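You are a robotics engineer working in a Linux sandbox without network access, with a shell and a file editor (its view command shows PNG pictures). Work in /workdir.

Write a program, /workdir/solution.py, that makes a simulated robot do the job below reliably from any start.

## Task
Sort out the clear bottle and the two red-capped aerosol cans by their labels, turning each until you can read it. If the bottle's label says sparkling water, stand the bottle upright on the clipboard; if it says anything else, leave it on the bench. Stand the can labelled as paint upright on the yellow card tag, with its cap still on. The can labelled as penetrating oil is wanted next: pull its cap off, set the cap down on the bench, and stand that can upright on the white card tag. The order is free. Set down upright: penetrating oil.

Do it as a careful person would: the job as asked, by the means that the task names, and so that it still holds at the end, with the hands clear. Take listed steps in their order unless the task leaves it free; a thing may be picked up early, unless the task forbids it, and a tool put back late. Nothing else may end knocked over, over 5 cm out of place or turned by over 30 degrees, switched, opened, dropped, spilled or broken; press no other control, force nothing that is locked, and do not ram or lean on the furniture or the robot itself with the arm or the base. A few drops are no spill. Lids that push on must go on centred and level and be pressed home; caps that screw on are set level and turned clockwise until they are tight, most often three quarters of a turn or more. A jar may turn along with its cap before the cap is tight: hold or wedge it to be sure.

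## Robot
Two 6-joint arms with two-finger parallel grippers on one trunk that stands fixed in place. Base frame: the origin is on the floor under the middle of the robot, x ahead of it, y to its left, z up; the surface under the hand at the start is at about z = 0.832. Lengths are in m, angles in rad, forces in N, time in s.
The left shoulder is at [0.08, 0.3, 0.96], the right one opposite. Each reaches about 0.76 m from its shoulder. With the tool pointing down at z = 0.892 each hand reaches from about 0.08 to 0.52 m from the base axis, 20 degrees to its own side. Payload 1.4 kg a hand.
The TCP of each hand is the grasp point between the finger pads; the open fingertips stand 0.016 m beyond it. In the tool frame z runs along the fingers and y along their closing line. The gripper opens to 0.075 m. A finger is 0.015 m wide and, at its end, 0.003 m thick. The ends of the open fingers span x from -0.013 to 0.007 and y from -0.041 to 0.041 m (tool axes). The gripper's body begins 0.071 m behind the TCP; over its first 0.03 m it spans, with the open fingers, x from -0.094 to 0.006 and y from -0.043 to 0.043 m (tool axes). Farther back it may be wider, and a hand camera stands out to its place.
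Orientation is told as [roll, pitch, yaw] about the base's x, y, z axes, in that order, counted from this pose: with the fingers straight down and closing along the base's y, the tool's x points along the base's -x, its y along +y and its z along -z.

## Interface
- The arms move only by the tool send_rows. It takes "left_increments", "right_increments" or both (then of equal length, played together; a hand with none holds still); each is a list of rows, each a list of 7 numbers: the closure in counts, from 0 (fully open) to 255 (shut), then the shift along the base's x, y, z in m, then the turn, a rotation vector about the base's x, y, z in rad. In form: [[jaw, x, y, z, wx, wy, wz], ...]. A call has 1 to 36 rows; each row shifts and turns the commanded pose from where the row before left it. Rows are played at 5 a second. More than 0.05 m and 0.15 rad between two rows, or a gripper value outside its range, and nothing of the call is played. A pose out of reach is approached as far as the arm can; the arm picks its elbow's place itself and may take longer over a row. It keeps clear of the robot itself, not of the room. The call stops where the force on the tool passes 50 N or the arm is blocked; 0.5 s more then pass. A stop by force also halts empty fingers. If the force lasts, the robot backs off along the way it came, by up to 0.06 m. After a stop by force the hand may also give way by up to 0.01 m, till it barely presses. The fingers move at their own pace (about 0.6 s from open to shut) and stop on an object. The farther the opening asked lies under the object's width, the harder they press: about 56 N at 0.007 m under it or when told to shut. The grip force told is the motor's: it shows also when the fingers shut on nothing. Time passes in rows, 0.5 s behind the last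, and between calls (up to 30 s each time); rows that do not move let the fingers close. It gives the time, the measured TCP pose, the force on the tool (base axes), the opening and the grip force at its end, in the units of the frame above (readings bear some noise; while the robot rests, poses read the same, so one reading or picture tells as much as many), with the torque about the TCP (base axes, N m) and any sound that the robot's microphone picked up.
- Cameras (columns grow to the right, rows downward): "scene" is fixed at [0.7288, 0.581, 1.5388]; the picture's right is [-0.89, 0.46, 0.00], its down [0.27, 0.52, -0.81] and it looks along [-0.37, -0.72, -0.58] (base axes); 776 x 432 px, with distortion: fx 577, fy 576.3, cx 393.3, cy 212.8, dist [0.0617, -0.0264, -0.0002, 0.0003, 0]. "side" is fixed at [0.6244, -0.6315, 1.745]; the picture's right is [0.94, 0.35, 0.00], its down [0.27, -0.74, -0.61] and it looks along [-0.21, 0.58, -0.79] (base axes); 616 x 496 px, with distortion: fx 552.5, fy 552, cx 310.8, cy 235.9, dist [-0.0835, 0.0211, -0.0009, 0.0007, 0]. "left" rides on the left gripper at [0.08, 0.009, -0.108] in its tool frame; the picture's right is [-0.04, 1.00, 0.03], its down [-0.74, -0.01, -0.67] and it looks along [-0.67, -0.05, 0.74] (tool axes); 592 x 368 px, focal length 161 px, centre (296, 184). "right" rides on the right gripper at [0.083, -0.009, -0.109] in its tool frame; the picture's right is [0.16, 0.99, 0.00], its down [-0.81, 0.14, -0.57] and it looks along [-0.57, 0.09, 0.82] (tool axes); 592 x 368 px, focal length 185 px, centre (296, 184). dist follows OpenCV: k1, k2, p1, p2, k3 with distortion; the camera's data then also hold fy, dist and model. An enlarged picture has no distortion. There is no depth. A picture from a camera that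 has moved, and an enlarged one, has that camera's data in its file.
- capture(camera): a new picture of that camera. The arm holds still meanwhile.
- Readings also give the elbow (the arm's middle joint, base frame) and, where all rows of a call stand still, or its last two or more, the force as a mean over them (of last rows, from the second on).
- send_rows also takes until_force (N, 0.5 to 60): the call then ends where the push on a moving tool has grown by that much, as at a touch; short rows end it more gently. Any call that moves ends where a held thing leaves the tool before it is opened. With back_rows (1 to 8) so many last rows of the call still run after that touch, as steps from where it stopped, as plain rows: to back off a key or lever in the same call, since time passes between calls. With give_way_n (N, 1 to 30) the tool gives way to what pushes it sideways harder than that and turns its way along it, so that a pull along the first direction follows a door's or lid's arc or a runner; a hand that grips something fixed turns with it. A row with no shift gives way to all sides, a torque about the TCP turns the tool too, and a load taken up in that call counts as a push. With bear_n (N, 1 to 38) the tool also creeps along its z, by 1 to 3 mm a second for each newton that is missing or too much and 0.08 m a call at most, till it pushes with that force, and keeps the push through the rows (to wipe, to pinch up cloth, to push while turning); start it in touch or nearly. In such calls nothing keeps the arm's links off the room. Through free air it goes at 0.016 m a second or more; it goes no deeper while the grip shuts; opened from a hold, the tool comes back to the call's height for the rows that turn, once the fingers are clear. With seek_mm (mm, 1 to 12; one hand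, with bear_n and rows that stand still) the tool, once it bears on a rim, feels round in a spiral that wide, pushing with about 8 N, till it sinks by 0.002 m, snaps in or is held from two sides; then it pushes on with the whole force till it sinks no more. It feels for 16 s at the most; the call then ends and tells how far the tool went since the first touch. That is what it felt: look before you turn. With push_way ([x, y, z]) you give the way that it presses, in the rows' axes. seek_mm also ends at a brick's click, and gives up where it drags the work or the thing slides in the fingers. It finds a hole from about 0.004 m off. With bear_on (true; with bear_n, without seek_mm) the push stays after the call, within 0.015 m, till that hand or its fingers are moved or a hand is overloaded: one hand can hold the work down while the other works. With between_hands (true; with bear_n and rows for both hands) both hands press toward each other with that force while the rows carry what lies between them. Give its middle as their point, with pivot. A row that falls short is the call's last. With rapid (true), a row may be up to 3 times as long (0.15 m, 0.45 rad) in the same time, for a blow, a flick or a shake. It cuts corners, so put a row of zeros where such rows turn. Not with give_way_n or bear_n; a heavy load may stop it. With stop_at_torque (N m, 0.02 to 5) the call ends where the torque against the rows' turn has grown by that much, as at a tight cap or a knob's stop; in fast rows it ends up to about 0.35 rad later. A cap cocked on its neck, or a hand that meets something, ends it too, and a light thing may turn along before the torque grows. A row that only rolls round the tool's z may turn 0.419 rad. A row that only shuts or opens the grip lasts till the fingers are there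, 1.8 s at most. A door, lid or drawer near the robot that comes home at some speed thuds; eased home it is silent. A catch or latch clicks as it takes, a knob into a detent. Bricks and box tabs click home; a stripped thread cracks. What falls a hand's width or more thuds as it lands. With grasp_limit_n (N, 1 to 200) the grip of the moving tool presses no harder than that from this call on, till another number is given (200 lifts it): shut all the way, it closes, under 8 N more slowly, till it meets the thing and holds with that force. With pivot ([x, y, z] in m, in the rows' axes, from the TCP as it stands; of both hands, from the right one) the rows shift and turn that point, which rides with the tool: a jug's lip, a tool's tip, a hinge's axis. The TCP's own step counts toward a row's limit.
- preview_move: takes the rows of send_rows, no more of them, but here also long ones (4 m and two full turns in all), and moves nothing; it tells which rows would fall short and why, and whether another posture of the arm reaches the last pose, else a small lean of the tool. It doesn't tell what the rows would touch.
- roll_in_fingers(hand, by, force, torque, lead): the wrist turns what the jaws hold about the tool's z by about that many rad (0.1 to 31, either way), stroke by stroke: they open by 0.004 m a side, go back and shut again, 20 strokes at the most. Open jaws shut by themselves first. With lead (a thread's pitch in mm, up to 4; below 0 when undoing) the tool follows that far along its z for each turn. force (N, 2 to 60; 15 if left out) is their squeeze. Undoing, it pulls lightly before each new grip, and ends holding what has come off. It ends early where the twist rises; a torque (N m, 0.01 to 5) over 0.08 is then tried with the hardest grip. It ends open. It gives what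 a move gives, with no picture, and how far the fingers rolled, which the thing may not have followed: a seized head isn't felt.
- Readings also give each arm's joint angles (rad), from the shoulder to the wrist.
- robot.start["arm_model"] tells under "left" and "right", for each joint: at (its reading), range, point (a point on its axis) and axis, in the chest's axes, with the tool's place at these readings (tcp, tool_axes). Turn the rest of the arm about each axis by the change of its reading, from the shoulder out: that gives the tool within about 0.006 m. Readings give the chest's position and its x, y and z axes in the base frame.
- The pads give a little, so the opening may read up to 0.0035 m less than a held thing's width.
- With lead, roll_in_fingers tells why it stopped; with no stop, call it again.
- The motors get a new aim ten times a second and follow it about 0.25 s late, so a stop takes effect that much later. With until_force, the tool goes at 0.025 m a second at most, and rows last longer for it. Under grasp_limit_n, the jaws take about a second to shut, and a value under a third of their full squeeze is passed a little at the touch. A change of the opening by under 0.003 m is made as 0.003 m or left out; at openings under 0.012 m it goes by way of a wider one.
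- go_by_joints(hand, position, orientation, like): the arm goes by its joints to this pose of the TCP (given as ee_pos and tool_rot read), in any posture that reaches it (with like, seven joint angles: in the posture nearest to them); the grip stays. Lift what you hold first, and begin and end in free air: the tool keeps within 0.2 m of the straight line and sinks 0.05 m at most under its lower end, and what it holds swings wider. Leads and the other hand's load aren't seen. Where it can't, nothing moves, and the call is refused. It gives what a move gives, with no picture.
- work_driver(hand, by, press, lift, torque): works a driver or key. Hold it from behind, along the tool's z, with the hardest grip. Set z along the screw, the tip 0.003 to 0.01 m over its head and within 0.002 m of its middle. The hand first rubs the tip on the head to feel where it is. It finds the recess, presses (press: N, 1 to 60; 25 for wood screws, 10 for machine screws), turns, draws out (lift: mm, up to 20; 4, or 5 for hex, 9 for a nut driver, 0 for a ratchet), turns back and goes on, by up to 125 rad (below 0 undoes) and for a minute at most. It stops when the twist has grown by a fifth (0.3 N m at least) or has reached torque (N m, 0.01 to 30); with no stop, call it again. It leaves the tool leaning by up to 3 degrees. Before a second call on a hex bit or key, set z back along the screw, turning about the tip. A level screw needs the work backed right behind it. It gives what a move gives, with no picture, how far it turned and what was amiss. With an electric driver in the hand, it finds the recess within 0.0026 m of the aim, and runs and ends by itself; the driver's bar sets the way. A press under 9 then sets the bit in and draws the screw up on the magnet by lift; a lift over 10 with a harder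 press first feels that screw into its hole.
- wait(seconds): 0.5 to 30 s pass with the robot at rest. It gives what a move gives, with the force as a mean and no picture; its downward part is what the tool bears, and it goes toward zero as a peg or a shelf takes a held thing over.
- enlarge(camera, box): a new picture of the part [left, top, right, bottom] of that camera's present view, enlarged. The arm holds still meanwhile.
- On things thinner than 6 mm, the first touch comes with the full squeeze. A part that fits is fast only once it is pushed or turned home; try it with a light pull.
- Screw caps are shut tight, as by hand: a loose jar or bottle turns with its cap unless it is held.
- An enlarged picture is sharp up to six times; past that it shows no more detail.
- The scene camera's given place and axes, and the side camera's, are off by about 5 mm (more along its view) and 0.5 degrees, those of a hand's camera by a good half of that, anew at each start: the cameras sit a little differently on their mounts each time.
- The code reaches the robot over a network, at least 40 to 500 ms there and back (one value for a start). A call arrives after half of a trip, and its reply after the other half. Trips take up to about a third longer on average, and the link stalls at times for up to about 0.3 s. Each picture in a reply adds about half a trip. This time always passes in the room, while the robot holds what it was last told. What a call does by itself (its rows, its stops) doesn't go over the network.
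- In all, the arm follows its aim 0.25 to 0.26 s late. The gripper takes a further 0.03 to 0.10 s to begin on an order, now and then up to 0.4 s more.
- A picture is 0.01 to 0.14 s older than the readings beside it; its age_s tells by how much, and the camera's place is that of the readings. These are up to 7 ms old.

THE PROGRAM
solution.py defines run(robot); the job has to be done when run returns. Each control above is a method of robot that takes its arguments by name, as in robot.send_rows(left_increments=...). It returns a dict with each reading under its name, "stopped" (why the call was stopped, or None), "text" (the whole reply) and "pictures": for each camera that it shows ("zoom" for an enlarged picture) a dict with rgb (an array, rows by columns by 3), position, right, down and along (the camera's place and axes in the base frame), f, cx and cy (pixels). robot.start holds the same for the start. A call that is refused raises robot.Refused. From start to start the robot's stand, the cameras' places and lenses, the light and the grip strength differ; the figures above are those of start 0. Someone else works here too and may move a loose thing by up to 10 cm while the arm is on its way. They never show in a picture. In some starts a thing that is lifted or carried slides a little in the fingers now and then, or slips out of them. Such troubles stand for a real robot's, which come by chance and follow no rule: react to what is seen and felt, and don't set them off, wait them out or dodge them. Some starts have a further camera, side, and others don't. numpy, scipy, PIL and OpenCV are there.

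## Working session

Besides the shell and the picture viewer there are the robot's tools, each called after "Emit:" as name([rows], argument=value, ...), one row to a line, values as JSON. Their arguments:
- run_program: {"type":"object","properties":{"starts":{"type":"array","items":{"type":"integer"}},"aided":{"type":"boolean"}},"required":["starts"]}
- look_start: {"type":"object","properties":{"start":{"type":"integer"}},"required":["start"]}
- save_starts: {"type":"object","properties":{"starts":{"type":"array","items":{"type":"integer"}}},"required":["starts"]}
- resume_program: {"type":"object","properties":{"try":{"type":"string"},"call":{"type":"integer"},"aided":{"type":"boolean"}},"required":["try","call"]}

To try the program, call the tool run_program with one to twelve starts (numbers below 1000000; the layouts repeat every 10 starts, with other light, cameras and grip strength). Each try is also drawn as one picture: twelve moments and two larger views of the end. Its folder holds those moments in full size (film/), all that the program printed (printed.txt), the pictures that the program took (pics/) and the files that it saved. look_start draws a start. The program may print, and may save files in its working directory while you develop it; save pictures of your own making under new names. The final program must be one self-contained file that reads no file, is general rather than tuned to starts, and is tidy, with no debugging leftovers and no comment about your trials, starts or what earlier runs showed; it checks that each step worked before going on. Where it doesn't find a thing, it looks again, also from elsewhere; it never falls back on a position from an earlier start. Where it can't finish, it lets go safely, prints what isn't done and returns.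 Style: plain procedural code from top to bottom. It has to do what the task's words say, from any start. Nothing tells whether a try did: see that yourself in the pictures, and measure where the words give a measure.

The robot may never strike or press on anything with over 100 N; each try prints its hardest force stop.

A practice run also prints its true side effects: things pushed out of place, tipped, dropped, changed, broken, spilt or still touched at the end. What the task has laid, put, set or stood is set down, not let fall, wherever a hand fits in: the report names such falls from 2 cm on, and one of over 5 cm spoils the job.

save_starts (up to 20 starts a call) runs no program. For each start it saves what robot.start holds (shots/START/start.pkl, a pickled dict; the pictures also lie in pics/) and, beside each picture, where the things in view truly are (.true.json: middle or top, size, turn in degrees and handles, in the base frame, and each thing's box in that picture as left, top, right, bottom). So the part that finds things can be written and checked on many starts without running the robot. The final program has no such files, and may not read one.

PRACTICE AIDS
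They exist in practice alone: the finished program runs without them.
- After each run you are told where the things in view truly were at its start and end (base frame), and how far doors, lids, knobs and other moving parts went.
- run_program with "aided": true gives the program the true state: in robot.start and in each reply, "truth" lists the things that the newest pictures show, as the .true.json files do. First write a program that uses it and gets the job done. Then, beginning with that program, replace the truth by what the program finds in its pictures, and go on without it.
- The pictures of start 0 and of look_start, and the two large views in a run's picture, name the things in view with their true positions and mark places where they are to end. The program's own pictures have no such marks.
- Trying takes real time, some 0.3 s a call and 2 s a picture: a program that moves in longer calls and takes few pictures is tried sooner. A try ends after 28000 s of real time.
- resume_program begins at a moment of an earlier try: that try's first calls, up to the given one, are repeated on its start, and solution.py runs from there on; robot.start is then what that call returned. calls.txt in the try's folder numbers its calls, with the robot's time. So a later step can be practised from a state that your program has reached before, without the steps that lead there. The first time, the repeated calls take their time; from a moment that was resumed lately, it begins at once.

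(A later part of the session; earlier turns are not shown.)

View /tmp/a.png

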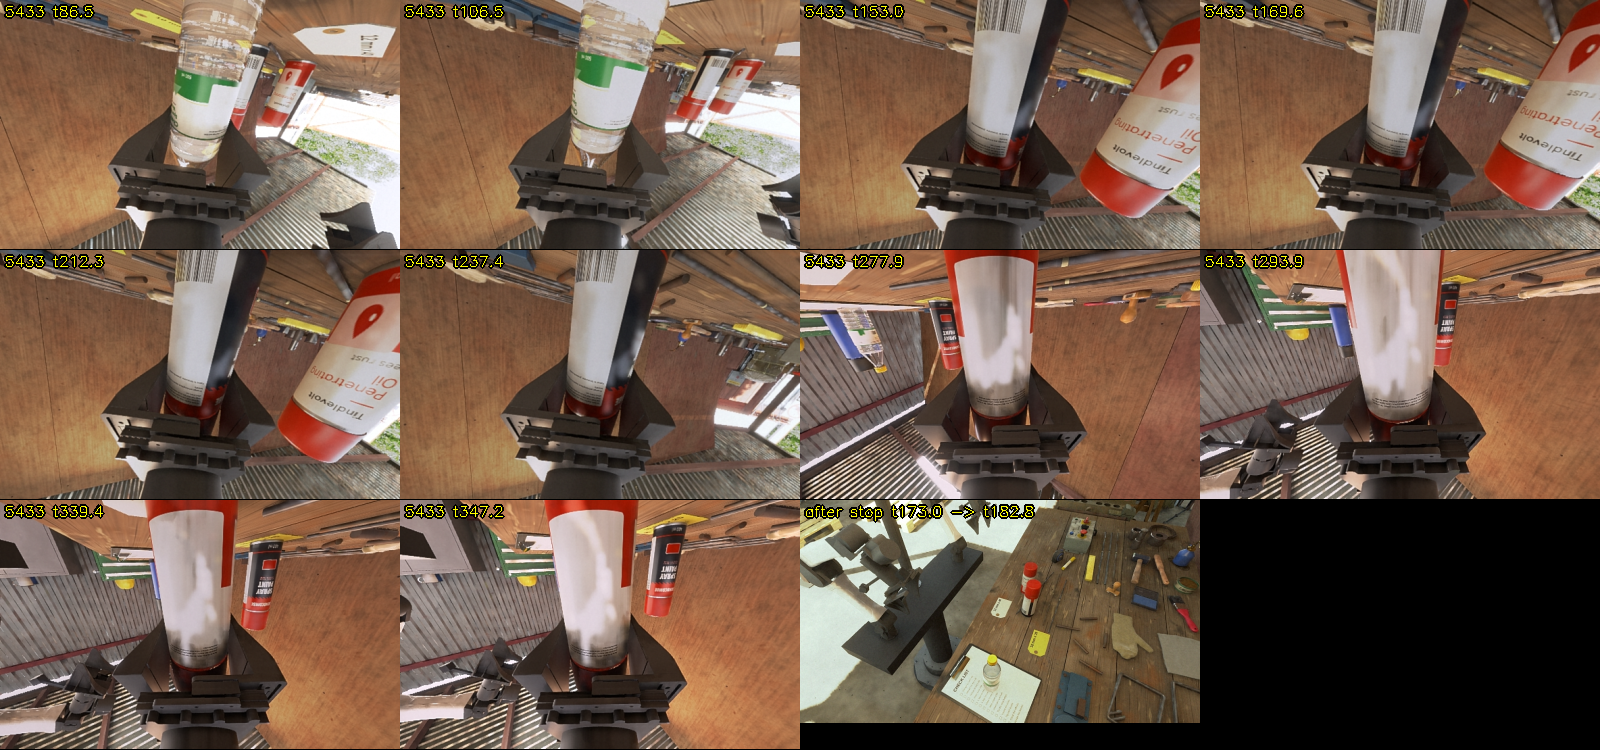

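View /tmp/b.png

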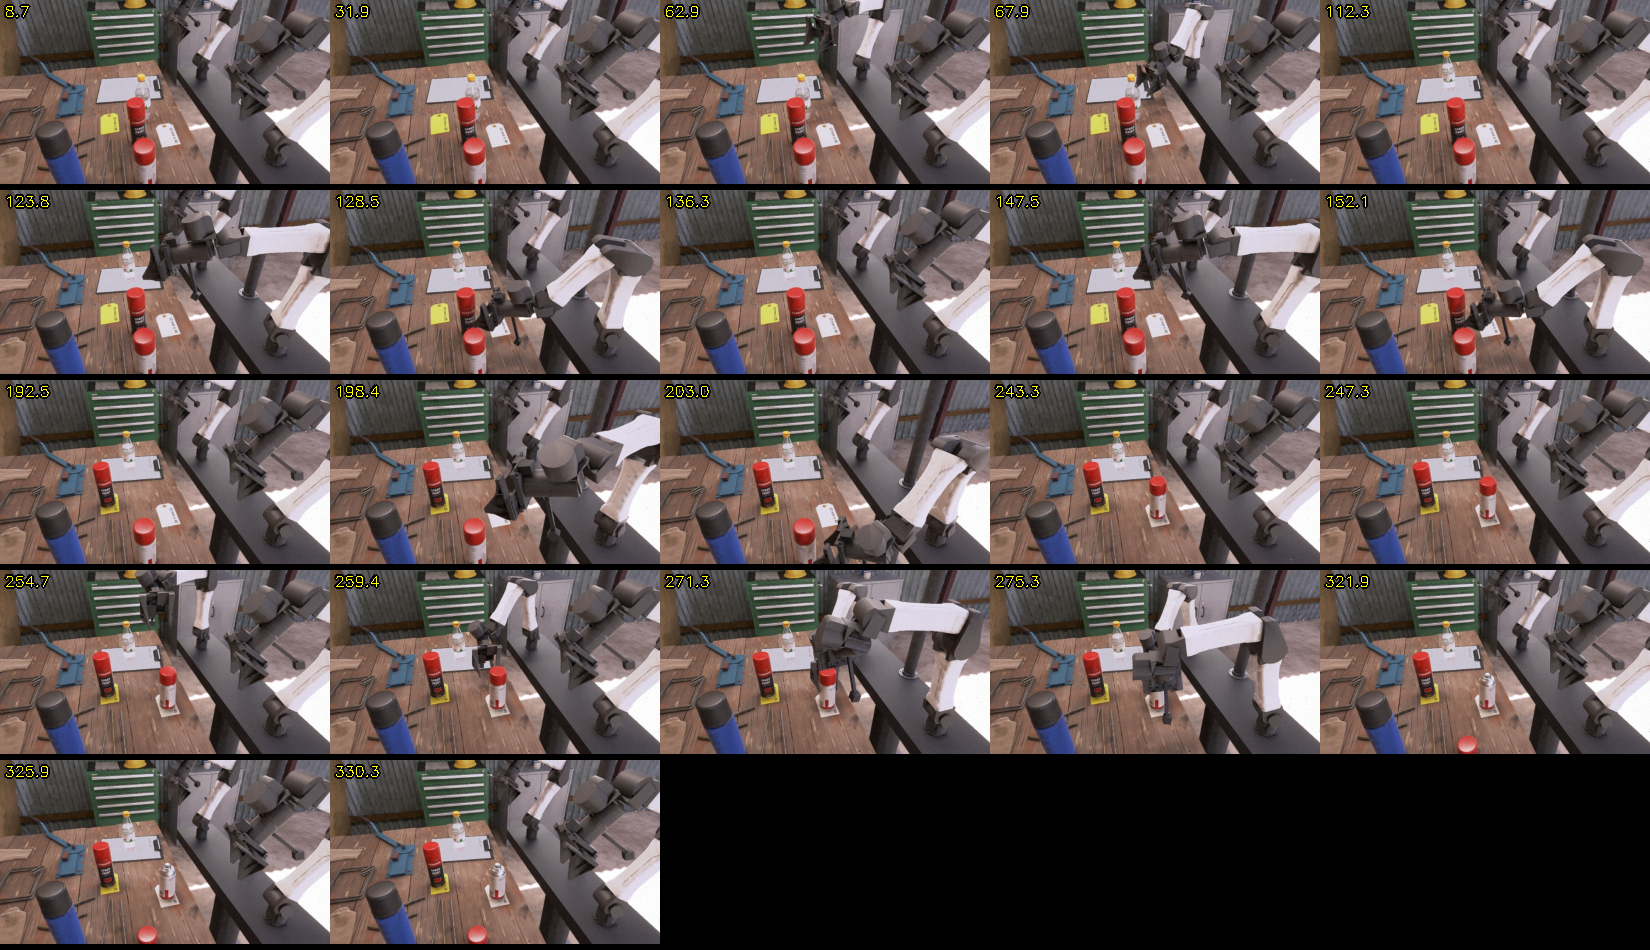

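```bash
cd /workdir && cmp solution.py runs/027_start5100/solution.py && echo "solution.py is the file that was tried" && grep -c "" solution.py && grep -n "^import\|^from\|^def run" solution.py && grep -n -i "DEV\b\|HOOK\|truth\|open(\|pickle\|trial" solution.py | wc -l
```

```text
solution.py is the file that was tried
1418
1:import cv2
2:import numpy as np
3:from scipy import ndimage
4:from scipy.spatial.transform import Rotation
1398:def run(robot):
0
```

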